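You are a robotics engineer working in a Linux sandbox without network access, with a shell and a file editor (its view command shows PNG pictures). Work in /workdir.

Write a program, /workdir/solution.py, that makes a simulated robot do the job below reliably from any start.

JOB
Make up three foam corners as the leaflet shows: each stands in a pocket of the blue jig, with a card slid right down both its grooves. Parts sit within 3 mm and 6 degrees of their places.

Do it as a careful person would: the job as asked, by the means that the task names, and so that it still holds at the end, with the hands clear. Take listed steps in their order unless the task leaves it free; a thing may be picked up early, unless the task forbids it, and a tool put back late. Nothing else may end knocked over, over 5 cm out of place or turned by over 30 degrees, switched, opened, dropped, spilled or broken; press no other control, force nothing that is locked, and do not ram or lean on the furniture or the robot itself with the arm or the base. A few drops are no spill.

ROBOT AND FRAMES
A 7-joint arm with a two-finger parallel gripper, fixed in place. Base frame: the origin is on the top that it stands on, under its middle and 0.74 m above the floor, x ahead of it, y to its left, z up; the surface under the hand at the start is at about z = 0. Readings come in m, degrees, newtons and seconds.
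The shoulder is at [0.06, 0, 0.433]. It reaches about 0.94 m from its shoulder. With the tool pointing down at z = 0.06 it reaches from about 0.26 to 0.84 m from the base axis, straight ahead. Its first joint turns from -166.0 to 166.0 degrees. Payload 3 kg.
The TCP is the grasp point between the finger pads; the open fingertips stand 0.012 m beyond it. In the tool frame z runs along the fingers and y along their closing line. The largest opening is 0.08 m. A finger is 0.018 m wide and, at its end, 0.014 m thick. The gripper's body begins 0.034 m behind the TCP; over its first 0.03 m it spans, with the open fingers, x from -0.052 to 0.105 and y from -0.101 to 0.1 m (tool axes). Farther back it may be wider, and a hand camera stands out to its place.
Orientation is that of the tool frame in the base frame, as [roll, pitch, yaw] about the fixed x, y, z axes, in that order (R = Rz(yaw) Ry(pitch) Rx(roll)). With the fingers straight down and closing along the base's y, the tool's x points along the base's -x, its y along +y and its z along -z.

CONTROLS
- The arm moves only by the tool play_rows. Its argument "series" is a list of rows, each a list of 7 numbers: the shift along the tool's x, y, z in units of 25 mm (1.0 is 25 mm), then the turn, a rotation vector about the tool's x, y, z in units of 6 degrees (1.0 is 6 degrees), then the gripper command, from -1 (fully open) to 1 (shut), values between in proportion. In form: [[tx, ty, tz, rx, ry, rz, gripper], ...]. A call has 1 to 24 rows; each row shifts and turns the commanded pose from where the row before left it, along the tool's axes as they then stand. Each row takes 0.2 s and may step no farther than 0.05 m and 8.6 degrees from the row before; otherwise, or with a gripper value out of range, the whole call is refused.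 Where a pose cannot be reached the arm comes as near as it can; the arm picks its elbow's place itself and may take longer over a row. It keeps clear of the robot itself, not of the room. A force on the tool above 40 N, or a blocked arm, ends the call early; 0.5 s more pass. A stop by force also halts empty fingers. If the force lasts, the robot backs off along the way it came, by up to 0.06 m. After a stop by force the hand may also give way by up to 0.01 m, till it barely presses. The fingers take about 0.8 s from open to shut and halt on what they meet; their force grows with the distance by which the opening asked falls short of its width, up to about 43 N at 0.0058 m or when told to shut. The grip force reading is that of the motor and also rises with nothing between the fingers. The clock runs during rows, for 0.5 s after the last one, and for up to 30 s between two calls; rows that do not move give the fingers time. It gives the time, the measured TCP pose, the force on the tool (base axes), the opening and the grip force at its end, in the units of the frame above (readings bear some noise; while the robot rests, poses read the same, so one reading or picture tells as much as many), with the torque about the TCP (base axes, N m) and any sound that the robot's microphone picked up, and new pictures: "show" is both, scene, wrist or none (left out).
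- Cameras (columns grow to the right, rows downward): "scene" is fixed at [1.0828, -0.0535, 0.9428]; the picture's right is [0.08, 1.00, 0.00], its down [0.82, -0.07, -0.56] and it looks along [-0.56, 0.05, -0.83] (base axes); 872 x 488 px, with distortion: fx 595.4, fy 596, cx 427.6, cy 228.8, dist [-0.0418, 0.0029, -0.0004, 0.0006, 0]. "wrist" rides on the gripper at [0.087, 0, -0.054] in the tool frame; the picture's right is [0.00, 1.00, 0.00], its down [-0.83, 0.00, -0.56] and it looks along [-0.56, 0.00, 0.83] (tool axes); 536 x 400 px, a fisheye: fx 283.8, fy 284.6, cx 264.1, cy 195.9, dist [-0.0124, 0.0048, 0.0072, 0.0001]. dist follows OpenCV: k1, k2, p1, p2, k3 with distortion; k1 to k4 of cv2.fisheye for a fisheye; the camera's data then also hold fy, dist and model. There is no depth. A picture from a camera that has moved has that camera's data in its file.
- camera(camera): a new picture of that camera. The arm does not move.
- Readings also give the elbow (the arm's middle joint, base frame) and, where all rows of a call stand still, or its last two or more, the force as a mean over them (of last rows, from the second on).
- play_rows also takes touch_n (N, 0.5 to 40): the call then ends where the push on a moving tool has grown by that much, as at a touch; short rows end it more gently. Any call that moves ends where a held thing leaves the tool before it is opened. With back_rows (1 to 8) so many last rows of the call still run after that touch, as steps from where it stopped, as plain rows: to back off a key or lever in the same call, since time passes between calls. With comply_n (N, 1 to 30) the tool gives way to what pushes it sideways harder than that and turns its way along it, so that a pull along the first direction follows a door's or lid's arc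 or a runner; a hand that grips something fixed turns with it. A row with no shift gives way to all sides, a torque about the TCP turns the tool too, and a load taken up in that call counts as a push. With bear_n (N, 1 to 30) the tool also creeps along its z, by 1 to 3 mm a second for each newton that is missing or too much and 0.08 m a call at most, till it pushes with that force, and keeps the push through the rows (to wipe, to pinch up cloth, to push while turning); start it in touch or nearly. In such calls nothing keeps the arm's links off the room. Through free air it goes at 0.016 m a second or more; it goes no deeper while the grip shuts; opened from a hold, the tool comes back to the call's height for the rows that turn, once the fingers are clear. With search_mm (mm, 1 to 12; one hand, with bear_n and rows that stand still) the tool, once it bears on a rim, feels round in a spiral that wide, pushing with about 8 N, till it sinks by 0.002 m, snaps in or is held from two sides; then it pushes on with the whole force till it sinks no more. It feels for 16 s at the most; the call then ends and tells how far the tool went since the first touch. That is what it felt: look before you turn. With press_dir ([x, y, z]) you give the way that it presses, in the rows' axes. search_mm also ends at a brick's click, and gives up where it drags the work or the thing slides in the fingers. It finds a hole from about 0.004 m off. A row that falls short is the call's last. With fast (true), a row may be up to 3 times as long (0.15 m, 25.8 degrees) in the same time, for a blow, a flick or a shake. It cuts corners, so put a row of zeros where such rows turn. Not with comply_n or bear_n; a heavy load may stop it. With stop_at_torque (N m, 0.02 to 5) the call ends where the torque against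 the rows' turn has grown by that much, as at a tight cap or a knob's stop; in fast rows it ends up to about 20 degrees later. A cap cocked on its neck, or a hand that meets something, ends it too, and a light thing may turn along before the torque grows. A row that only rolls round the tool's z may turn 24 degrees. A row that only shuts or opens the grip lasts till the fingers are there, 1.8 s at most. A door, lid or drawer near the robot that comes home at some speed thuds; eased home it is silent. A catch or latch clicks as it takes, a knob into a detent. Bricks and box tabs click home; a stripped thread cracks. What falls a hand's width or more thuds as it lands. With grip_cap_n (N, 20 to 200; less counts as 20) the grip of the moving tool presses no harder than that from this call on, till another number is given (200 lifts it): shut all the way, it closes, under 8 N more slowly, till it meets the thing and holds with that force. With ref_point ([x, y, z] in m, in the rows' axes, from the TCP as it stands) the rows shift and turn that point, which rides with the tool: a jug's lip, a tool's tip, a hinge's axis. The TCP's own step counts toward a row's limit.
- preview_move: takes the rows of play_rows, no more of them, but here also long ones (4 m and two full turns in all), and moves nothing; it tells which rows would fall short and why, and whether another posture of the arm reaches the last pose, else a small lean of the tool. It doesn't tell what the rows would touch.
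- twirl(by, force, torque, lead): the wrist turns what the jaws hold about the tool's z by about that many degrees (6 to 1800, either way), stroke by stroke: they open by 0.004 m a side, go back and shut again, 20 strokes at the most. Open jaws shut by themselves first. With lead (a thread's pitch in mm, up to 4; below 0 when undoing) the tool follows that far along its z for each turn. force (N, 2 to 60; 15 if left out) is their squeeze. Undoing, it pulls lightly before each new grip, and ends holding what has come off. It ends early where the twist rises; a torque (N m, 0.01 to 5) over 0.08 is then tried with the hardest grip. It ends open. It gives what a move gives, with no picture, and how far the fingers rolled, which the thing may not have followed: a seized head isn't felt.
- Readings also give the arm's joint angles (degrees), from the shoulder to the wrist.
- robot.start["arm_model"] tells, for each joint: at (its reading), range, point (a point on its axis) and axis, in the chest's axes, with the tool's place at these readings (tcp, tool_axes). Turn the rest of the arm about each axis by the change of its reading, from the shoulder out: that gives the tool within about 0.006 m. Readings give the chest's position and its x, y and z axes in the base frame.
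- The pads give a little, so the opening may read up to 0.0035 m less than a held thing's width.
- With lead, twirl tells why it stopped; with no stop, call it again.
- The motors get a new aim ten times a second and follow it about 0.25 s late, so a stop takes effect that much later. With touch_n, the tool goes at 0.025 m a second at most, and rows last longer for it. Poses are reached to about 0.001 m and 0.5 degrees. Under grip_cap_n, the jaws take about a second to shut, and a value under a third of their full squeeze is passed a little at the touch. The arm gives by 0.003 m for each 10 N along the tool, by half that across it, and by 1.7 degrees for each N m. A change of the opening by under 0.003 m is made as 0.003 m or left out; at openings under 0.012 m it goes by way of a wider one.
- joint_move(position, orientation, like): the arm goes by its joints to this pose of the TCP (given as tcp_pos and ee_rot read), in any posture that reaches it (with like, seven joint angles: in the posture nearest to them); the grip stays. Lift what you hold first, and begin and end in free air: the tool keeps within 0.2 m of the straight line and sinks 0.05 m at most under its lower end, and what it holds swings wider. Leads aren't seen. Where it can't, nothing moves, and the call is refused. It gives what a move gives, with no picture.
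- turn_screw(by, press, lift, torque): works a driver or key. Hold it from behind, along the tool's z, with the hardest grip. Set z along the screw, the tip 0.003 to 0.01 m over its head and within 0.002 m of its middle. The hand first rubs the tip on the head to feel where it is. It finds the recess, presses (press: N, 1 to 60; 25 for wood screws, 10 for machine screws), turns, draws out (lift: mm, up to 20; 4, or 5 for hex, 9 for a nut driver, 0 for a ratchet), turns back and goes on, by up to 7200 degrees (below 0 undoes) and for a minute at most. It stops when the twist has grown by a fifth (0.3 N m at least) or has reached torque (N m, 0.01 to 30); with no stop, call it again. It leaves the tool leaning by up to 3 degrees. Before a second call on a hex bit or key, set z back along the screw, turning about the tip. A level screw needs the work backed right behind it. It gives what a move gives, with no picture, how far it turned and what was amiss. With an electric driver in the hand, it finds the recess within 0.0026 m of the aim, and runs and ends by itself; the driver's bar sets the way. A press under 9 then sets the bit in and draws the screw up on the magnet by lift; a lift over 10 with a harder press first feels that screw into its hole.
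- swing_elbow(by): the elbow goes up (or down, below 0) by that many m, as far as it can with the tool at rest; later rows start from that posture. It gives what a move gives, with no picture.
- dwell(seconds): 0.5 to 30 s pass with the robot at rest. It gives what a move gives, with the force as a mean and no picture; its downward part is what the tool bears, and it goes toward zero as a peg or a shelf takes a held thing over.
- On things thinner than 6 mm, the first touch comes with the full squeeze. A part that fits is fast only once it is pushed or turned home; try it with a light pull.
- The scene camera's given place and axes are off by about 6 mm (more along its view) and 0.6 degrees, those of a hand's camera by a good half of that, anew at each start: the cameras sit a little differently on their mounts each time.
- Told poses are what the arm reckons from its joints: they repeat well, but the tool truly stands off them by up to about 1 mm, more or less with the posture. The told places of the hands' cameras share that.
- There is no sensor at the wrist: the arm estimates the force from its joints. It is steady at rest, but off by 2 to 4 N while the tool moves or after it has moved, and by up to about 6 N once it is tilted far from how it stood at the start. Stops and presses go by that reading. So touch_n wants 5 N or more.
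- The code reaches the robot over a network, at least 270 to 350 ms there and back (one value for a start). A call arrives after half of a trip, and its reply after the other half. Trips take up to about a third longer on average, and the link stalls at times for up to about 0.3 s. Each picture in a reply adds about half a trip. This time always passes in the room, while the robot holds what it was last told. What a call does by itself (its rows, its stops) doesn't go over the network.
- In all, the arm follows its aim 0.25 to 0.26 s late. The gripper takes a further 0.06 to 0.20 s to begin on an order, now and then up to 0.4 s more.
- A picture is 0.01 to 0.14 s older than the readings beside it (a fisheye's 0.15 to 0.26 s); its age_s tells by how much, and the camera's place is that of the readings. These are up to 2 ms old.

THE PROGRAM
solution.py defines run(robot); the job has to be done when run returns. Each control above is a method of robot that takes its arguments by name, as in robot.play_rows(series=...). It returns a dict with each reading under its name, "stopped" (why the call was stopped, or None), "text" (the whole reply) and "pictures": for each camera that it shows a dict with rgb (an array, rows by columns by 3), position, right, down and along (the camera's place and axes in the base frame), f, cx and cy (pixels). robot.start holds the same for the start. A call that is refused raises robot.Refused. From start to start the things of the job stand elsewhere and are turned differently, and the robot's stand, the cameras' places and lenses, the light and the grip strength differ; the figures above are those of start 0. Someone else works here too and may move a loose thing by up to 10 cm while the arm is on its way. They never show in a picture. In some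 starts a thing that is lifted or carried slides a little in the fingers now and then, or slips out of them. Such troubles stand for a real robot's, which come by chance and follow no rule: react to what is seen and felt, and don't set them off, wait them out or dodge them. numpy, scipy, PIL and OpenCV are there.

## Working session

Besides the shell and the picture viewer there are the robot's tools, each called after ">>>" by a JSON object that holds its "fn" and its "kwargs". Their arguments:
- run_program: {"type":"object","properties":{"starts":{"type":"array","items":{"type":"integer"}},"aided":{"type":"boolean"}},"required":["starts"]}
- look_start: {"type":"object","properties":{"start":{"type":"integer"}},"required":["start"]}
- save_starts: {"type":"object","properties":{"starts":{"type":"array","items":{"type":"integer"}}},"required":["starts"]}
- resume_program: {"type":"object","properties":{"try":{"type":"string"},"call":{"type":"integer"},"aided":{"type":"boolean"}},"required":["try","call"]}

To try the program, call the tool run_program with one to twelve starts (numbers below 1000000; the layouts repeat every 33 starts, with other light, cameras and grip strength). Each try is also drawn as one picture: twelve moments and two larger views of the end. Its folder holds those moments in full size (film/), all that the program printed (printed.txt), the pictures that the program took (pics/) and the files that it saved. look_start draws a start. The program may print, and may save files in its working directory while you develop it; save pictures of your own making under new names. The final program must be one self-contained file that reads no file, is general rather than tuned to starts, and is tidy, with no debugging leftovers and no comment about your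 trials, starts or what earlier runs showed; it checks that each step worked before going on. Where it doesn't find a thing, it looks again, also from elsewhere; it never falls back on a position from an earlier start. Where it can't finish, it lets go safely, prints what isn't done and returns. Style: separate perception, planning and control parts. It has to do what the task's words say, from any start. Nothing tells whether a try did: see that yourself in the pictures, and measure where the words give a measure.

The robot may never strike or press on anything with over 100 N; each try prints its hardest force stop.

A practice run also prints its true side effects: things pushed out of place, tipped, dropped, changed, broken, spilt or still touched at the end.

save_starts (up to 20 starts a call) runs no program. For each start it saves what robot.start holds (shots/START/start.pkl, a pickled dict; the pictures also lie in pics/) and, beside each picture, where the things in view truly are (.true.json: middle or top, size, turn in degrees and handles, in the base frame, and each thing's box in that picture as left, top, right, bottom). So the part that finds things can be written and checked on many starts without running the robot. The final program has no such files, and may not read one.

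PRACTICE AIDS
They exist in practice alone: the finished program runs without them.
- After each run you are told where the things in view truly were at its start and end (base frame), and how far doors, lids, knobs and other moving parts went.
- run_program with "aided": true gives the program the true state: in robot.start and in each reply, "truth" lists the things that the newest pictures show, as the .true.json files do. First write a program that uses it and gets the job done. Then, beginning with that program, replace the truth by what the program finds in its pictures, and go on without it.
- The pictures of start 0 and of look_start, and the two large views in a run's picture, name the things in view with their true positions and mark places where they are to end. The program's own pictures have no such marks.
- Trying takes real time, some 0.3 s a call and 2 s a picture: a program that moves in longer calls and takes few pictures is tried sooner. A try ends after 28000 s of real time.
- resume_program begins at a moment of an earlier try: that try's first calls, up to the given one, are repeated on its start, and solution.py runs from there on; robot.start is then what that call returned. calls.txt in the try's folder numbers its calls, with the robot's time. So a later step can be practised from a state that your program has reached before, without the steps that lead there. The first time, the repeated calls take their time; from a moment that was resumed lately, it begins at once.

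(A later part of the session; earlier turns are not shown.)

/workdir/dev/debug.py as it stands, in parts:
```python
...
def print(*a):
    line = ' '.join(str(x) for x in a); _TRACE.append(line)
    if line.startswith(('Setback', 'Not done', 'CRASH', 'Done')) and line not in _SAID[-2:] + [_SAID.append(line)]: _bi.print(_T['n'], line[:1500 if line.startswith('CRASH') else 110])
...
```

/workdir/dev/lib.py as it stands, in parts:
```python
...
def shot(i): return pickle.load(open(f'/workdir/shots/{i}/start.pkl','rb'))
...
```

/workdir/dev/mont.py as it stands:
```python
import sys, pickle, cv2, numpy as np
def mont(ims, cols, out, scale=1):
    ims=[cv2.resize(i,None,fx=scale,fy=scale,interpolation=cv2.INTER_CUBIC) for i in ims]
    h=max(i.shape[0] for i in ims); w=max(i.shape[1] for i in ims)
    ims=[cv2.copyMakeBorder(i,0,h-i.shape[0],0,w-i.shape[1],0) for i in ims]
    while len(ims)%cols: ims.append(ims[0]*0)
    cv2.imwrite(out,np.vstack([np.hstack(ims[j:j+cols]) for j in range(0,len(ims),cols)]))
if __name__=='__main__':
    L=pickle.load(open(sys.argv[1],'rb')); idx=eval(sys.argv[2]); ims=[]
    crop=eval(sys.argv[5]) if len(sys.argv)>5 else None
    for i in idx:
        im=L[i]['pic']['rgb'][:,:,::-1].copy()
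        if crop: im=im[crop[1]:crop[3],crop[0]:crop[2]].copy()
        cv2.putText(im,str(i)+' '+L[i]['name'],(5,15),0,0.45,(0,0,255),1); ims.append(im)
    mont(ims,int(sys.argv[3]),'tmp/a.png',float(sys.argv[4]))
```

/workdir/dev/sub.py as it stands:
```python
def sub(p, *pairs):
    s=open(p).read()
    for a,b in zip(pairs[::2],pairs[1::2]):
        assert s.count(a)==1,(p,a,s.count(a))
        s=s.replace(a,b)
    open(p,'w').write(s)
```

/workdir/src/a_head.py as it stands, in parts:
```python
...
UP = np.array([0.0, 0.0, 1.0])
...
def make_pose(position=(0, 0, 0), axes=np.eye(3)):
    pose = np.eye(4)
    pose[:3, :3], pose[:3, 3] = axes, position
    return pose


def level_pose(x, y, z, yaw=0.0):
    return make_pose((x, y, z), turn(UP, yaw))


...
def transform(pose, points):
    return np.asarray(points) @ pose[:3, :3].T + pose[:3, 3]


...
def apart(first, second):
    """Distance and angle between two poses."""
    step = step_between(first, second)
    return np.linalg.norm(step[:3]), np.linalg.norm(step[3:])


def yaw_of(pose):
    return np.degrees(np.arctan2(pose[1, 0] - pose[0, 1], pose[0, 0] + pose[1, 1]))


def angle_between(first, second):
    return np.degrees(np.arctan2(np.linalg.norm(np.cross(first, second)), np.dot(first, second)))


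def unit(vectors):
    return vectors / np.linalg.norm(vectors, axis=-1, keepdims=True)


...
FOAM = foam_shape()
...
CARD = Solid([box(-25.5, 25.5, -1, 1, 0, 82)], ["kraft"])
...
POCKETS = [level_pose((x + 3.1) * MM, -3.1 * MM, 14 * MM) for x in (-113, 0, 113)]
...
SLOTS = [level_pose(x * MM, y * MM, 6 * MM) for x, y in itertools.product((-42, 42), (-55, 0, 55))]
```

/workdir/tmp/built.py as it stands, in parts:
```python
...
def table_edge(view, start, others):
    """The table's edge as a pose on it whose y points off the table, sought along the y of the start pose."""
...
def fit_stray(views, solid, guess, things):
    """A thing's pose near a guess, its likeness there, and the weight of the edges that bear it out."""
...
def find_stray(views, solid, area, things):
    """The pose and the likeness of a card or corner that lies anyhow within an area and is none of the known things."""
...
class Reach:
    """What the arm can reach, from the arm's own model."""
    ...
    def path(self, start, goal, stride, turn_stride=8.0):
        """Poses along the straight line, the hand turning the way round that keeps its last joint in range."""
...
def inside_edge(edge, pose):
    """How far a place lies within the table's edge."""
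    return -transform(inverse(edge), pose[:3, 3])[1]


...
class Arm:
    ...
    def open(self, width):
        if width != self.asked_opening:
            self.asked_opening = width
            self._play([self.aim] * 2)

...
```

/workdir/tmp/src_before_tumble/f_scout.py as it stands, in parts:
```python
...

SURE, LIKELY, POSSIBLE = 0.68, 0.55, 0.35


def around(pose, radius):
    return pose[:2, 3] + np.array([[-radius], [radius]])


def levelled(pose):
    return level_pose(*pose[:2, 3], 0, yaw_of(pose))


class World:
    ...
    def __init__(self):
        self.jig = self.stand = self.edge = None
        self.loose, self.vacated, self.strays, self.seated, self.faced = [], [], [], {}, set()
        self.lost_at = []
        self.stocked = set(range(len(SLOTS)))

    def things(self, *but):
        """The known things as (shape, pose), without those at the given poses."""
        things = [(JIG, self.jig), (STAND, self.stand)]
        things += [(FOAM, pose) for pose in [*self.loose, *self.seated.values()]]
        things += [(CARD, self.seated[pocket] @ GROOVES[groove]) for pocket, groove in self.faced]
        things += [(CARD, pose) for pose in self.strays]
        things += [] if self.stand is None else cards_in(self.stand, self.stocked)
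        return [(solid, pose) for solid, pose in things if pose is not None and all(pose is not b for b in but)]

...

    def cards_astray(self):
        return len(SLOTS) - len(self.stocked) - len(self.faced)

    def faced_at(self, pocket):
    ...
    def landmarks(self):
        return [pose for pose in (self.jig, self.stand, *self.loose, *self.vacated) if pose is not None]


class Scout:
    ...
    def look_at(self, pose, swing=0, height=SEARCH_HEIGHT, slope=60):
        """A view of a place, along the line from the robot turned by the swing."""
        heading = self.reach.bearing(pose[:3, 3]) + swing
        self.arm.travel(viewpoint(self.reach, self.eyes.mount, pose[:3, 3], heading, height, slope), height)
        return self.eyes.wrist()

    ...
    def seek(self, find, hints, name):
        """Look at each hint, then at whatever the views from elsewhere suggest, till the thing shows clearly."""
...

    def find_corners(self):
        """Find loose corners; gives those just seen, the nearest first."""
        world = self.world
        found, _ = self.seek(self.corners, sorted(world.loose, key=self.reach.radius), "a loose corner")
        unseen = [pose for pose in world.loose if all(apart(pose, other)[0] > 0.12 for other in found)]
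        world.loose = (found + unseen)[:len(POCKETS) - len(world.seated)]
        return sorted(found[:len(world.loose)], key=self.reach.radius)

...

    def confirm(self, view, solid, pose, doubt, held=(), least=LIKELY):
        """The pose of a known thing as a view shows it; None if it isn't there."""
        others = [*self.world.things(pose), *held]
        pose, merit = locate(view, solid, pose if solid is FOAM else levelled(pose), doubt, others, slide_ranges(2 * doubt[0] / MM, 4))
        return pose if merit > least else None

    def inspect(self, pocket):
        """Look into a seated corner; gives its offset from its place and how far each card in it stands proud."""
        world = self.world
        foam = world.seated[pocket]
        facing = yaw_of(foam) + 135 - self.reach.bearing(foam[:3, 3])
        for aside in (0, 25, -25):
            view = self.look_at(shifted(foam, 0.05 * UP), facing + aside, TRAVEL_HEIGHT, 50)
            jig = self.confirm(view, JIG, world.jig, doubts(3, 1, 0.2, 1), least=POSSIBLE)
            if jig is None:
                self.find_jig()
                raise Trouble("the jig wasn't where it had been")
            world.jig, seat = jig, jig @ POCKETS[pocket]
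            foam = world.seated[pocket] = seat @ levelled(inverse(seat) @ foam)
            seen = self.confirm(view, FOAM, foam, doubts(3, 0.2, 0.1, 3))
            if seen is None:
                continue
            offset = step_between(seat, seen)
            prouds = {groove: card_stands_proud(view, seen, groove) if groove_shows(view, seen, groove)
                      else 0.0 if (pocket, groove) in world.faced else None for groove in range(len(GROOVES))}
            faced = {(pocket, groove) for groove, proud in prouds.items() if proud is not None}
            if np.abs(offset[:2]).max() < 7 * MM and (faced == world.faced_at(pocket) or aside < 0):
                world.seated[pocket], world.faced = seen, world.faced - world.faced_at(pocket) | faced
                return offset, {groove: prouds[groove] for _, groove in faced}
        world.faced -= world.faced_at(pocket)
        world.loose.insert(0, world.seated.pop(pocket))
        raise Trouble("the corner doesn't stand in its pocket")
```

```bash
cd /workdir; cat dev/debug.py dev/inject.py dev/exp6.py dev/lib.py dev/build.sh dev/tr.sh dev/show.py dev/ttumble.py dev/tstray.py; ls runs | tail -40
```

```text
# ---- development tracing
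import pickle as _pk, time as _tm, traceback as _tb, sys as _sys
np.set_printoptions(precision=1, suppress=True, linewidth=200)
import builtins as _bi
_TRACE = []; _SAID = []
def print(*a):
    line = ' '.join(str(x) for x in a); _TRACE.append(line)
    if line.startswith(('Setback', 'Not done', 'CRASH', 'Done')) and line not in _SAID[-2:] + [_SAID.append(line)]: _bi.print(_T['n'], line[:1500 if line.startswith('CRASH') else 110])
_LOG = []; _T = {'truth': None, 'n': 0, 'time': 0}
_NAMES = {id(JIG): 'corner jig', id(FOAM): 'grooved foam corner', id(STAND): 'card stand', id(CARD): 'kraft facing card'}
def _pp(p): return '(%.1f %.1f %.1f y%.1f t%.1f)' % (*(p[:3, 3] * 1e3), yaw_of(p), angle_between(p[:3, 2], UP))
def _vs(solid, pose):
    ts = [t for t in (_T['truth'] or []) if t['name'] == _NAMES.get(id(solid))]
    if not ts: return ''
    c = transform(pose, solid.middle); t = min(ts, key=lambda t: np.linalg.norm(c - t['centre']))
    return ' err %s %.1f' % ((c - t['centre']) * 1e3, (yaw_of(pose) - t['yaw'] + 90) % 180 - 90)
class _Robot:
    def __init__(s, r): s.r = r; s.start = r.start; s.Refused = r.Refused
    def __getattr__(s, name):
        def call(**kw):
            rep = getattr(s.r, name)(**kw); _T['n'] += 1; _T['time'] = rep.get('time', _T['time'])
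            if rep.get('truth'): _T['truth'] = rep['truth']
            f = _sys._getframe(1); who = []
            while f and len(who) < 4:
                if not f.f_code.co_name.startswith(('_', '<')): who.append(f.f_code.co_name)
                f = f.f_back
            if 'tcp_pos' in rep:
                extra = [l for l in rep['text'].split('\n') if not l.startswith(('time','tcp_pos','ee_rot','ft_f','torque','gripper_w','grasp_f','joint','elbow','chest','stopped','mean force'))]
                print('%d %.0fs %s n%d p%s r%s w%.1f F%s q%s %s %s' % (_T['n'], rep['time'], '<'.join(who[:3]), len(kw.get('series', [])), np.array(rep['tcp_pos']) * 1e3, rep['ee_rot'], rep['gripper_width'] * 1e3,
                      rep['ft_force'], np.round(rep['joint angles']).astype(int), 'STOP ' + rep['stopped'][:150] if rep['stopped'] else '', ' | '.join(e[:120] for e in extra if e and 'pics/' not in e and 'picture' not in e)))
            else: print(_T['n'], name, rep['text'][:300])
            return rep
        return call
def _wrap_view(name):
    old = getattr(Eyes, name)
    def new(s):
        v = old(s); v.index = len(_LOG)
        _LOG.append(dict(cam=name, name=_sys._getframe(1).f_code.co_name, pic=s.arm.reply['pictures'][name], cast=v.cast, told=v.told, error=(inverse(v.told) @ v.pose) if v.calibrated else None, tool=v.tool, opening=s.arm.opening, truth=_T['truth'], call=_T['n'], fits=[]))
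        print('   VIEW', v.index, name); return v
    setattr(Eyes, name, new)
_wrap_view('wrist'); _wrap_view('scene')
_locate, _find, _fhc, _cal, _pg = locate, find_things, fit_held_card, Eyes.calibrate, plan_grasp
_depth = [0]
def _keep(view, solid, pose, merit, guess=None, others=()):
    if hasattr(view, 'index'): _LOG[view.index]['fits'].append(dict(name=_NAMES.get(id(solid)), pose=pose, merit=merit, guess=guess, others=[(_NAMES.get(id(s)), p) for s, p in others]))
def locate(view, solid, guess, doubt, others=(), *a, **k):
    pose, merit = _locate(view, solid, guess, doubt, others, *a, **k)
    if not _depth[0]:
        st = step_between(guess, pose); _keep(view, solid, pose, merit, guess, others)
        print('   locate', _NAMES.get(id(solid)), _pp(pose), 'merit %.2f' % merit, 'moved', st[:3] * 1e3, st[3:], _vs(solid, pose))
    return pose, merit
def find_things(view, kind, *a, **k):
    _depth[0] += 1; t = _tm.time(); out = _find(view, kind, *a, **k); _depth[0] -= 1
    for p, m in out[:4 if kind is FOAMS else 2]:
        if m > 0.3: print('   find', _NAMES.get(id(kind.solid)), _pp(p), 'merit %.2f' % m, _vs(kind.solid, p), '%.1fs' % (_tm.time() - t)); _keep(view, kind.solid, p, m)
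    return out
def fit_held_card(view, card, *a, **k):
    out = _fhc(view, card, *a, **k)
    if out is None: print('   held card None', _vs(CARD, card)); _keep(view, CARD, card, 0, card)
    else: st = step_between(card, out); print('   held card moved', st[:3] * 1e3, st[3:], _vs(CARD, out)); _keep(view, CARD, out, 1, card)
    return out
def _calibrate(s, *a):
    jig = _cal(s, *a); st = step_between(np.eye(4), s.mount_error)
    print('   calibrated', st[:3] * 1e3, np.round(st[3:], 2).tolist(), _pp(jig), _vs(JIG, jig)); return jig
Eyes.calibrate = _calibrate
def plan_grasp(reach, foam, *a, **k):
    out = _pg(reach, foam, *a, **k); print('   grasp', out and (out.choice, 'spare %.1f' % (reach.spare(foam @ out.tool) * 1e3))); return out
_insp = Scout.inspect
def _inspect(s, pocket):
    o, p = _insp(s, pocket); print('   OFFSET', pocket, o[:3] * 1e3, o[3:], {g: round(float(v) * 1e3) for g, v in p.items()}); return o, p
Scout.inspect = _inspect
_ins = Job.insist
def _insist(s, step, *a):
    def logged(*a):
        try: return step(*a)
        except Trouble as t:
            if 'left the tool' in str(t) or 'hold nothing' in str(t) or 'slipped' in str(t):
                at = s.arm.tool; print('Setback DROP', 'foam' if s.held is FOAM else 'card', (at[:3, 3] * 1e3).round())
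            raise
    return _ins(s, logged, *a)
Job.insist = _insist
_fs = find_stray
def find_stray(views, area, things):
    t = _tm.time(); card, merit = _fs(views, area, things)
    odd = [(x['centre'], x['yaw'], x['tilt']) for x in _T['truth'] or [] if 'facing' in x['name'] and x['tilt'] > 5]
    if card is None: print('Done stray None', len(views), odd)
    else:
        for v in views[-3:]: _keep(v, CARD, card, merit)
        print('Done stray v%d %.2f%s' % (len(views), merit, _vs(CARD, card)[:24]), odd)
    return card, merit
def _timed(name):
    old = globals()[name]
    def new(*a):
        t = _tm.time(); out = old(*a); print('   ' + name, out and (_pp(out[0]), _pp(out[1]), out[2:]), '%.1fs' % (_tm.time() - t)); return out
    globals()[name] = new
_timed('plan_drag'); _timed('plan_shove')
_run = run
def run(robot):
    try: _run(_Robot(robot))
    except Exception: print('CRASH', _tb.format_exc())
    _pk.dump(_LOG, open('log.pkl', 'wb')); open('trace.txt', 'w').write('\n'.join(_TRACE) + '\n')


# ---- fault injection: let go of what is carried
import zlib as _zl
_INJ = dict(kind='card', which=(1, 3, 5), rows=(1, 34))
class _Faulty:
    def __init__(s, r):
        s.r = r; s.start = r.start; s.Refused = r.Refused; s.count = 0; s.left = None
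        s.rng = np.random.default_rng(_zl.crc32(r.start['pictures']['scene']['rgb'].tobytes()))
    def __getattr__(s, name): return getattr(s.r, name)
    def arm_(s):
        s.count += 1
        if s.count in _INJ['which']: s.left = int(s.rng.integers(*_INJ['rows']))
    def play_rows(s, series, **kw):
        if s.left is not None and series[0][6] < 0.99: s.left = None
        if s.left is None or 'show' in kw or 'touch_n' in kw: return s.r.play_rows(series=series, **kw)
        if s.left >= len(series): s.left -= len(series); return s.r.play_rows(series=series, **kw)
        k = s.left; s.left = None
        g = 0.75 if _INJ['kind'] == 'card' else -0.4
        rows = [list(r) for r in series[:k]] + [list(r[:6]) + [g] for r in series[k:k + 3]]
        rows = rows[:21] + [[0] * 6 + [g]] * 3
        s.r.play_rows(series=rows, **kw)
        rep = dict(s.r.play_rows(series=[[0] * 6 + [1.0]] * 2)); rep['stopped'] = 'the held thing left the tool (injected)'
        return rep
_F = [None]
_slide = Job.slide_stand
def _slide2(s, offset):
    _slide(s, offset)
    if s.held is CARD and _INJ['kind'] == 'card' and not _F[0].retrying: _F[0].arm_()
    _F[0].retrying = False
Job.slide_stand = _slide2
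_rs = Job.restock
def _restock(s):
    n = len(s.world.stocked); _rs(s); _F[0].retrying = len(s.world.stocked) > n
    print('Done restock', _F[0].retrying)
Job.restock = _restock
_gc = Job.grip_corner
def _gc2(s, *a):
    out = _gc(s, *a)
    if _INJ['kind'] == 'foam': _F[0].arm_()
    return out
Job.grip_corner = _gc2
_run2 = run
def run(robot):
    _F[0] = _Faulty(robot); _F[0].retrying = False; _run2(_F[0])

def _run(robot):
    job=Job(robot); arm,world,scout,reach=job.arm,job.world,job.scout,job.reach
    scout.survey(); out=[]; bad=0
    for k in range(5):
        try: job.seat_corner(len(world.seated))
        except Trouble as t:
            job.withdraw(); at=arm.aim
            for sw in (0,80,-80): v=scout.look_at(at,sw,0.24)
            job.eyes.scene()
            fs=[x for x in _T['truth'] if 'foam' in x['name']]
            x=min(fs,key=lambda x:np.linalg.norm(np.array(x['centre'][:2])-at[:2,3]))
            c=transform(inverse(world.jig),x['centre'])*1e3
            print('Done',str(t)[:25],'jig frame',c.round(),'tilt',x['tilt'],'view',v.index)
            if x['tilt']>8: break
            if abs(c[0])<220 and abs(c[1])<110: break
import glob, os, json, pickle, sys
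src=''.join(open(f).read() for f in sorted(glob.glob('/workdir/src/*.py')))
open('/workdir/tmp/built.py','w').write(src)
exec(compile(src,'/workdir/tmp/built.py','exec'))
sys.path.insert(0,'/workdir/dev')
from mont import mont
IDS=sorted(int(x) for x in os.listdir('/workdir/shots') if os.path.exists(f'/workdir/shots/{x}/start.pkl'))
def shot(i): return pickle.load(open(f'/workdir/shots/{i}/start.pkl','rb'))
def truth(i,cam='scene'): return json.load(open(f'/workdir/shots/{i}/pics/000_{cam}.true.json'))['things']
SOL={'corner jig':JIG,'grooved foam corner':FOAM,'card stand':STAND,'kraft facing card':CARD}
def tpose(t): return level_pose(t['centre'][0],t['centre'][1],t['centre'][2]-t['size'][2]/2,t['yaw'])
def draw(view,items,scale=2,crop=None,label='',others=()):
    im=cv2.resize(np.clip(view.image,0,255).astype(np.uint8)[:,:,::-1],None,fx=scale,fy=scale,interpolation=cv2.INTER_CUBIC)
    for k,(s,p) in enumerate(items):
        for u in visible_edges(view,s,p,[o for j,o in enumerate(items) if j!=k]+list(others))[1]:
            cv2.circle(im,tuple(np.round((u+.5)*scale-.5).astype(int)),1 if scale>1.9 else 0,(0,0,255),-1)
    if crop: im=im[int(crop[1]*scale):int(crop[3]*scale),int(crop[0]*scale):int(crop[2]*scale)].copy()
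    cv2.putText(im,str(label),(4,14),0,.5,(0,255,255),1)
    return im
np.set_printoptions(precision=2,suppress=True,linewidth=170)
def load(run, start=""):
    return pickle.load(open(glob.glob(f'/workdir/runs/{run:03d}_start{start if start != "" else "*"}/log.pkl')[0],'rb'))
def lview(e):
    v=View(e['pic'],e['cast'],e['told'],e['error'],e['tool'],e['opening']); return v
def lfits(e): return [(SOL[f['name']],f['pose']) for f in e['fits']]
#!/bin/bash
cd /workdir
if [ "$1" = final ]; then cat src/*.py > solution.py; else cat src/*.py dev/debug.py > solution.py; fi
python3 -c "import ast;ast.parse(open('/workdir/solution.py').read())" && wc -l solution.py
#!/bin/bash
# tr.sh run_start from_call to_call
f=/workdir/runs/$(printf %03d ${1%_*})_start${1#*_}/trace.txt
awk -v a=$2 -v b=$3 '/^[0-9]+ /{n=$1} n>=a && n<=b' $f | grep -v -E "picture<|preview_move" | sed -E 's/grooved foam corner/foam/; s/<insist//; s/<run//; s/  +/ /g' | cut -c1-${4:-190}
# show.py run[_start] "[views]" cols scale "(crop)" [nofit]
exec(open('/workdir/dev/lib.py').read())
a=sys.argv[1].split('_')
L=load(int(a[0]),*a[1:]); idx=eval(sys.argv[2]); sc=float(sys.argv[4]); crop=eval(sys.argv[5]) if len(sys.argv)>5 else None
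ims=[draw(lview(L[i]),[] if len(sys.argv)>6 else lfits(L[i]),sc,crop,f"{i} {L[i]['name']}") for i in idx]
mont(ims,int(sys.argv[3]),'/workdir/tmp/a.png')
exec(open('/workdir/dev/lib.py').read())
import time
print(len(FOAM_FRAME))
cases=[(31,18,[10,11,12]),(31,19,[10,11,12]),(31,20,[16,17,18]),(31,21,[9,10,11]),(31,21,[29,30,31]),(31,21,[36,37,38]),(31,22,[10,11,12]),(31,23,[10,11,12]),(29,15,[39,40,41])]
ims=[]
for run,st,idx in cases:
    L=load(run,st); vs=[lview(L[i]) for i in idx]; T=L[idx[-1]+1 if run==31 else idx[0]]['truth']
    at=vs[0].eye+vs[0].pose[:3,2]*(0.05-vs[0].eye[2])/vs[0].pose[2,2]
    fs=[t for t in T if 'foam' in t['name']]; x=min(fs,key=lambda t:np.linalg.norm(t['centre']-at) if run==31 else -t['tilt'])
    things=[(SOL[t['name']],tpose(t)) for t in T if t['name'] in SOL and t is not x]
    t0=time.time(); pose,m=find_stray(vs,FOAM,around(make_pose(at if run==31 else x['centre']),0.2),things)
    print(run,st,'tilt',x['tilt'],'merit %.2f'%m,pose is not None and ((transform(pose,FOAM.middle)-x['centre'])*1e3,round(angle_between(pose[:3,2],UP))),'%.1fs'%(time.time()-t0))
    ims.append(draw(vs[-1],[(FOAM,pose)] if pose is not None else [],0.7,label=f'{run}_{st}'))
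mont(ims,5,'tmp/a.png')
exec(open('/workdir/dev/lib.py').read())
import time
def known(e):
    T=[]; S=[]
    for t in e['truth']:
        if t['name'] in SOL:
            if t['name']=='kraft facing card' and (t['tilt']>5): S.append(t)
            else: T.append((SOL[t['name']],tpose(t)))
    return T,S
ims=[]
for run,st,idx in ((15,4,[32,33]),(19,14,[18,19,20]),(19,15,[27,28,29]),(20,2,[8,9,10])):
    L=load(run,st); V=[lview(L[i]) for i in idx]; T,S=known(L[idx[-1]])
    t0=time.time(); c=np.array(S[0]['centre']); r=find_stray(V,c[:2]+np.array([[-.2],[.17]]),T)
    print(run,st,S[0],'%.1fs'%(time.time()-t0))
    if r: print('  ',(transform(r[0],CARD.middle)-c)*1e3,'tilt',angle_between(r[0][:3,2],UP),'merit',r[1])
    for v in V:
        u=v.project(c); crop=(max(0,u[0]-100),max(0,u[1]-80),u[0]+100,u[1]+80)
        ims.append(draw(v,[(CARD,r[0])] if r else [],2,crop,f'{run}_{st}',T))
        ev=stray_evidence(v,T); ims.append(cv2.resize(np.dstack([(ev*127+127).astype(np.uint8)]*3)[int(crop[1]):int(crop[3]),int(crop[0]):int(crop[2])],None,fx=2,fy=2))
mont(ims,4,'/workdir/tmp/a.png')
019_start10
019_start11
019_start14
019_start15
019_start16
019_start17
019_start2
019_start5
019_start7
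019_start8
019_start9
020_start2
021_start2
022_start2
023_start2
024_start2
025_start2
026_start2
027_start2
028_start2
029_start1
029_start14
029_start15
029_start4
029_start5
029_start8
030_start18
030_start19
030_start20
030_start21
030_start22
030_start29
031_start18
031_start19
031_start20
031_start21
031_start22
031_start23
031_start24
031_start29
```

View /workdir/start0/pics/000_scene.png

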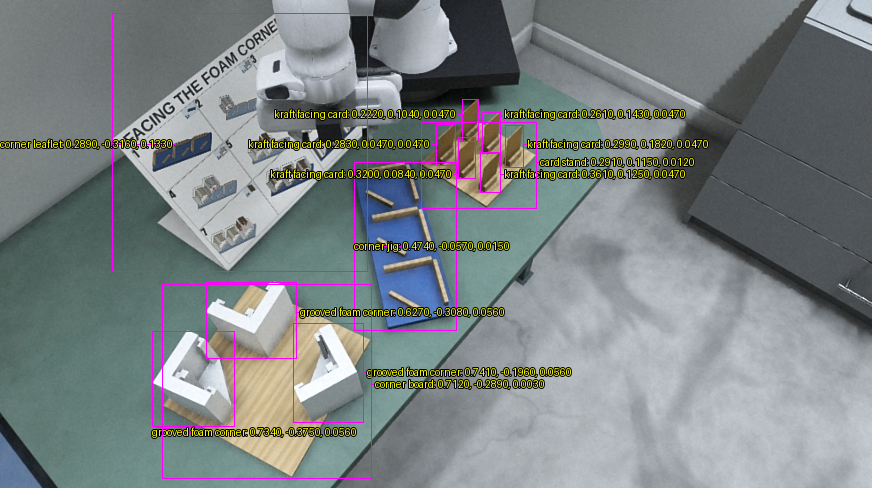

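```bash
cd /workdir; for d in runs/031_start* runs/030_start*; do echo $d; grep -E "^(Done|Setback|CRASH)" $d/trace.txt | cut -c1-170; done; cat dev/sub.py; ls runs/031_start21
```

```text
runs/031_start18
Done the held thing left the t jig frame [63. 95. 64.] tilt 24 view 12
runs/031_start19
Done the held thing left the t jig frame [  15. -156.   55.] tilt 6 view 12
Done the held thing left the t jig frame [-108.   -4.   64.] tilt 0 view 19
runs/031_start20
Done the corner isn't where it jig frame [-255. -159.   56.] tilt 0 view 11
Done the held thing left the t jig frame [-163. -102.   52.] tilt 7 view 18
runs/031_start21
Done the held thing left the t jig frame [ 30. 240.  56.] tilt 0 view 11
Done the held thing left the t jig frame [-95. 175.  56.] tilt 0 view 24
Done the held thing left the t jig frame [ 24. 116.  50.] tilt 0 view 31
Done the held thing left the t jig frame [-149.  507.   21.] tilt 90 view 38
runs/031_start22
Done the held thing left the t jig frame [ -69. -129.   53.] tilt 10 view 12
runs/031_start23
Done the held thing left the t jig frame [140. 104.  56.] tilt 0 view 12
runs/031_start24
Done the held thing left the t jig frame [ 75.   1. 186.] tilt 11 view 12
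runs/031_start29
Done the held thing left the t jig frame [-153.   76.  180.] tilt 5 view 12
runs/030_start18
Done [([540, -55, 264], 5, 0.21)]
Done failed again stopped in row 9: the held thing left the tool; the commanded pose is now the measured one
Done [([406, 2, 32], 107, -0.043), ([490, -126, 64], 0, 0.014)]
runs/030_start19
Done [([565, 305, 61], 73, 0.0)]
Done [([568, 299, 59], 71, 0.0), ([430, 274, 64], 0, 0.014)]
Done [([503, 360, 64], 0, 0.014), ([564, 270, 53], 82, 0.0), ([430, 274, 64], 0, 0.014)]
Done failed again the corner isn't where it was
runs/030_start20
Done [([575, 271, 260], 6, 0.205), ([779, 422, 55], 5, 0.0)]
Done failed again stopped in row 1: the force on the tool passed its limit at 40 N (the readings are from after the stop); the commanded pose is now the measured one
Done [([419, 348, 268], 7, 0.211), ([779, 422, 55], 5, 0.0)]
Done failed again the corner doesn't go down into its pocket
runs/030_start21
Done [([850, 273, 55], 5, 0.0)]
Done [([850, 273, 55], 5, 0.0), ([440, 478, 64], 0, 0.014), ([481, 340, 259], 5, 0.204)]
runs/030_start22
Done [([446, 262, 82], 21, 0.014)]
Done failed again stopped in row 3: the force on the tool passed its limit at 40 N (the readings are from after the stop); the commanded pose is now the measured one
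Done [([434, 270, 78], 14, 0.014), ([419, 378, 300], 4, 0.246)]
Done failed again the jig is nowhere to be seen
runs/030_start29
Done [([519, 355, 64], 0, 0.014)]
Done [([518, 355, 64], 0, 0.014)]
Done failed again the held thing left the tool (injected)
Done [([393, 340, 34], 99, -0.036), ([605, 446, 267], 3, 0.214)]
Done failed again the jig is nowhere to be seen
def sub(p, *pairs):
    s=open(p).read()
    for a,b in zip(pairs[::2],pairs[1::2]):
        assert s.count(a)==1,(p,a,s.count(a))
        s=s.replace(a,b)
    open(p,'w').write(s)
calls.txt
film
film.png
log.pkl
pics
printed.txt
solution.py
trace.txt
```

```bash
cd /workdir; cp -r src tmp/src_ctx6; cat > tmp/ed1.py <<'EOF'
import sys; sys.path.insert(0,'/workdir/dev')
from sub import sub
sub('src/a_head.py', '''def unit(vectors):''', '''def tilt_of(pose):
    return angle_between(pose[:3, 2], UP)


def lean_of(tool):
    return angle_between(tool[:3, 2], -UP)


def unit(vectors):''')
sub('src/f_scout.py',
'''        self.lost_at = []
''', '''        self.lost_at = {FOAM: [], CARD: []}
''',
'''        things += [(CARD, pose) for pose in self.strays]
''', '''        things += self.strays
''',
'''    def cards_astray(self):
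        return len(SLOTS) - len(self.stocked) - len(self.faced)
''', '''    def astray(self, solid):
        """How many cards or corners are neither in the jig nor ready to be picked up."""
        if solid is CARD:
            return len(SLOTS) - len(self.stocked) - len(self.faced)
        return len(POCKETS) - len(self.loose) - len(self.seated)

    def note(self, solid, pose):
        """Remember where a card or corner lies that is in neither the jig nor the stand."""
        if solid is FOAM and tilt_of(pose) < 3:
            self.loose.append(pose)
        else:
            self.strays.append((solid, pose))
            self.lost_at[solid].append(pose)

    def forget(self, pose):
        self.loose = [other for other in self.loose if other is not pose]
        self.strays = [stray for stray in self.strays if stray[1] is not pose]

    def places_to_search(self, solid):
        """Places that lie well apart: where such a thing was lost, the latest first, and then the landmarks."""
        places = []
        for place in [*self.lost_at[solid][::-1], self.stand, *self.seated.values(), *self.landmarks()]:
            if all(np.linalg.norm((place - other)[:2, 3]) > 0.12 for other in places):
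                places.append(place)
        return places
''')
s=open('src/f_scout.py').read()
a=s.index('    def find_corners(self):'); b=s.index('    def confirm(self')
s=s[:a]+'''    def standing_corners(self):
        """Find loose corners that stand upright; gives those just seen, the nearest first."""
        world = self.world
        found, _ = self.seek(self.corners, sorted(world.loose, key=self.reach.radius), "a loose corner")
        unseen = [pose for pose in world.loose if all(apart(pose, other)[0] > 0.12 for other in found)]
        world.loose = (found + unseen)[:len(POCKETS) - len(world.seated)]
        return sorted(found[:len(world.loose)], key=self.reach.radius)

    def find_corners(self):
        """Find loose corners one after another: one that was lost, those that stand, then any that lie elsewhere."""
        world = self.world
        if world.astray(FOAM) and world.lost_at[FOAM]:
            yield from self.find_astray(FOAM, world.lost_at[FOAM][-1])
        if len(world.seated) + sum(solid is FOAM for solid, _ in world.strays) < len(POCKETS):
            with contextlib.suppress(Trouble):
                yield from self.standing_corners()
        for place in world.places_to_search(FOAM):
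            yield from self.find_astray(FOAM, place)

    def review(self, views, place):
        """Check the stand and the corners near a place where something fell, and forget those that aren't there."""
        world = self.world
        for solid, pose in world.things():
            if solid is not CARD and np.linalg.norm((pose - place)[:2, 3]) < 0.2:
                seen, merit, _ = fit_stray(views, solid, pose, world.things(pose))
                if merit > LIKELY:
                    pose[:] = seen if solid is FOAM else levelled(seen)
                else:
                    world.forget(pose)

    def find_astray(self, solid, place):
        """Look round a place, from more and more sides, for a card or corner; gives a list of the one that shows."""
        world, views = self.world, []
        place = level_pose(*transform(place, solid.middle)[:2], 0.02)
        world.strays = [stray for stray in world.strays if stray[0] is not solid or apart(stray[1], place)[0] > 0.25]
        for swing in (0, 80, -80, 160, -130, 40):
            views.append(self.look_at(place, swing, STRAY_VIEW_HEIGHT[solid]))
            if len(views) == 3:
                self.review(views, place)
            if len(views) >= 3:
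                pose, merit = find_stray(views, solid, around(place, 0.2), world.things())
                if merit > SURE:
                    break
                if merit > POSSIBLE:
                    place = level_pose(*transform(pose, solid.middle)[:2], 0.02)
        if merit < LIKELY:
            return []
        world.note(solid, pose)
        if inside_edge(world.edge, pose) < 0.1:
            start = level_pose(*pose[:2, 3], 0, yaw_of(world.edge)) @ make_pose((0, -0.1, 0))
            edges = [edge for view in views if (edge := table_edge(view, start, world.things())) is not None]
            edges.sort(key=lambda edge: inside_edge(edge, pose))
            world.edge = edges[len(edges) // 2] if edges else world.edge
        return [pose]

'''+s[b:]
s=s.replace('''SURE, LIKELY, POSSIBLE = 0.68, 0.55, 0.35
''','''SURE, LIKELY, POSSIBLE = 0.68, 0.55, 0.35
STRAY_VIEW_HEIGHT = {CARD: 0.21, FOAM: 0.27}
''')
s=s.replace('''        world.loose.insert(0, world.seated.pop(pocket))
''','''        world.lost_at[FOAM].append(world.seated.pop(pocket))
''')
open('src/f_scout.py','w').write(s)
EOF
python3 tmp/ed1.py; grep -n "strays\|lost_at\|cards_astray\|find_card" src/*.py dev/*.py | grep -v "^src/f_scout"
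```

```text
src/d_plan.py:255:def plan_card_order(reach, stand, slots, jig, strays):
src/d_plan.py:260:        return (gap(parts, [(CARD, stray) for stray in strays]) < MM, -round(SLOTS[slot][:3, 3] @ away, 3),
src/g_job.py:43:                self.world.lost_at.append(self.arm.tool @ self.in_hand)
src/g_job.py:246:        slots = plan_card_order(self.reach, world.stand, world.stocked, world.jig, world.strays)
src/g_job.py:280:        self.world.strays.pop()
src/g_job.py:308:            card = self.scout.find_card(place)
src/g_job.py:313:                world.strays.pop()
src/g_job.py:323:            world.lost_at.append(place)
src/g_job.py:329:        places = [*world.lost_at[::-1], world.stand, *world.seated.values()]
src/g_job.py:337:        slot = plan_card_order(self.reach, world.stand, world.empty_slots(), world.jig, world.strays)[0]
src/g_job.py:363:            if world.cards_astray():
dev/exp5.py:14:            arm.move(shifted(arm.aim,spot[:3,1]*0.035)); job.held=None; world.lost_at.append(place)
```

```bash
cd /workdir; python3 - <<'EOF'
exec(open('dev/lib.py').read())
s=shot(0); m=s['arm_model']
for k,v in m.items(): print(k,np.array(v))
r=Reach(s); print(r.shoulder,r.stretch,r.hand_length,r.wrist_offset,r.roll_range)
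EOF
cat dev/tplan.py dev/tlow.py dev/reach.py
```

```text
at [ 41.4  -12.25 -62.86 149.78 -18.14  37.31  -6.32]
range [[-164.  164.]
 [ -99.   99.]
 [-164.  164.]
 [   6.  174.]
 [-164.  164.]
 [ -33.  179.]
 [-209.  119.]]
point [[ 0.06  0.    0.  ]
 [ 0.06  0.    0.  ]
 [ 0.01 -0.04  0.31]
 [ 0.09 -0.08  0.32]
 [ 0.38 -0.13  0.06]
 [ 0.38 -0.13  0.06]
 [ 0.46 -0.14 -0.05]]
axis [[ 0.    0.    1.  ]
 [-0.66  0.75  0.  ]
 [-0.16 -0.14  0.98]
 [ 0.35  0.92  0.19]
 [ 0.6  -0.07 -0.8 ]
 [ 0.11  0.99  0.  ]
 [-0.    0.   -1.  ]]
slides [False False False False False False False]
tcp [ 0.46 -0.14 -0.15]
tool_axes [[-1. -0.  0.]
 [-0.  1.  0.]
 [-0.  0. -1.]]
[0.06 0.   0.43] 0.7193306924835006 0.20706119999999997 0.08801698389833641 [-119.  209.]
exec(open('dev/lib.py').read())
import time
for i in IDS:
    d=shot(i); R=Reach(d); T=truth(i); jig=[tpose(t) for t in T if t['name']=='corner jig'][0]
    F=sorted([tpose(t) for t in T if t['name']=='grooved foam corner'],key=R.radius); s=f'{i:2d}'; t0=time.time()
    for k,f in enumerate(F):
        things=[(FOAM,p) for p in F[k+1:]]+[(JIG,jig)]+[(FOAM,jig@POCKETS[j]) for j in range(k)]
        g=plan_grasp(R,f,jig@POCKETS[k],things)
        if not g: s+=' | NONE'; continue
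        D=can_seat(R,jig@POCKETS[k]@inverse(g.held),things)
        c=g.choice; s+=' | w%d s%2d u%d p%3d k%3d %s sp%3.0f r%.2f'%(c[0],c[1],c[2]*1e3,c[3],c[4],'D' if D else 'R',R.spare(f@g.tool)*1e3,R.radius(jig@POCKETS[k]@inverse(g.held)))
        if not D:
            p=plan_resting_place(R,f,g.held,F+[jig],things); s+=' rest'+('NONE' if p is None else '%.0f'%(apart(p,f)[0]*1e3))
    print(s,'%.1fs'%(time.time()-t0))
exec(open('dev/lib.py').read())
import time
LOW=0.048
nlow=ntot=0; worst=1
for i in IDS:
    d=shot(i); R=Reach(d); T=truth(i); jig=[tpose(t) for t in T if t['name']=='corner jig'][0]
    leaf=[(Solid([box(*(np.array([-t['size'][0],t['size'][0],-t['size'][1],t['size'][1]])*500),0,265)],edge_gap=.05,skin_gap=.1),tpose(t)) for t in T if 'leaflet' in t['name']]
    st=[(SOL[t['name']],tpose(t)) for t in T if t['name'] in ('card stand','kraft facing card')]
    F=sorted([tpose(t) for t in T if t['name']=='grooved foam corner'],key=R.radius); s=f'{i:2d}'
    for k,f in enumerate(F):
        things=[(FOAM,p) for p in F[k+1:]]+[(JIG,jig)]+[(FOAM,jig@POCKETS[j]) for j in range(k)]+st
        g=plan_grasp(R,f,jig@POCKETS[k],things)
        if not g: s+=' | NONE'; continue
        D=can_seat(R,jig@POCKETS[k]@inverse(g.held),things)
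        place=jig@POCKETS[k] if D else plan_resting_place(R,f,g.held,F+[jig],things)
        start=R.within(shifted(f@g.tool,(LOW-0.006)*UP)); goal=at_height(place,LOW)@inverse(g.held); t0=time.time()
        way=plan_low_route(R,start,goal,g.held,things); dt=time.time()-t0
        poses=[p for a,b in zip([start]+way,way) for p in R.path(a,b,.015)]
        lg=min(gap([(FOAM,p@g.held)],leaf) for p in poses) if leaf else 1; worst=min(worst,lg)
        low=way[-1] is goal; nlow+=low; ntot+=1
        s+=' | %s %s len%3.0f/%3.0f leaf%4.0f %.1fs'%('D' if D else 'R','low ' if low else 'HOP ',1e3*sum(apart(a,b)[0] for a,b in zip([start]+way,way)),1e3*apart(start,goal)[0],lg*1e3,dt)
    print(s)
print(nlow,ntot,worst)
import json, os, pickle, numpy as np
from scipy.spatial.transform import Rotation as Rot
d=pickle.load(open('shots/0/start.pkl','rb')); m=d['arm_model']; P=np.array(m['point'])
print(np.linalg.norm(P[3]-P[0]),np.linalg.norm(P[4]-P[3]),np.linalg.norm(P[4]-np.array(m['tcp'])), P[4]-m['tcp'])
S=np.array([.06,0,.433])
def need(p,z):
    c=p-0.2071*z; v=S-c; h=v@z; r=np.linalg.norm(v-h*z)
    return np.hypot(h,r-0.088)
ids=sorted(int(x) for x in os.listdir('shots') if os.path.exists(f'shots/{x}/start.pkl'))
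for i in ids:
    t=json.load(open(f'shots/{i}/pics/000_scene.true.json'))['things']
    for x in t:
        if x['name']!='grooved foam corner': continue
        R=Rot.from_euler('z',x['yaw'],degrees=True).as_matrix(); c=np.array(x['centre'])
        best={}
        for w,(a,e) in enumerate((([-.045,.035,0],[1,0,0]),([-.035,.045,0],[0,-1,0]))):
            e=R@e; n=np.cross([0,0,1],e)
            for u in (.047,.055,.065):
                p=c+R@a+u*e+[0,0,.042]
                for th in range(-45,46,5):
                    for ph in range(-30,31,5):
                        z=Rot.from_rotvec(np.radians(ph)*e).apply(Rot.from_rotvec(np.radians(th)*n).apply([0,0,-1]))
                        k=abs(ph); D=need(p,z)
                        if D<0.712:
                            if k not in best or abs(th)<abs(best[k][0]): best[k]=(th,w,u,round(D,3))
                        if k==0: best['min']=min(best.get('min',9),D)
        ks=[k for k in best if k!='min']
        if not ks or min(ks)>0 or abs(best[0][0])>10:
            print(i,x['centre'],x['yaw'],x['tilt'],'min',round(best['min'],3),[(k,best[k]) for k in sorted(ks)[:2]])
```

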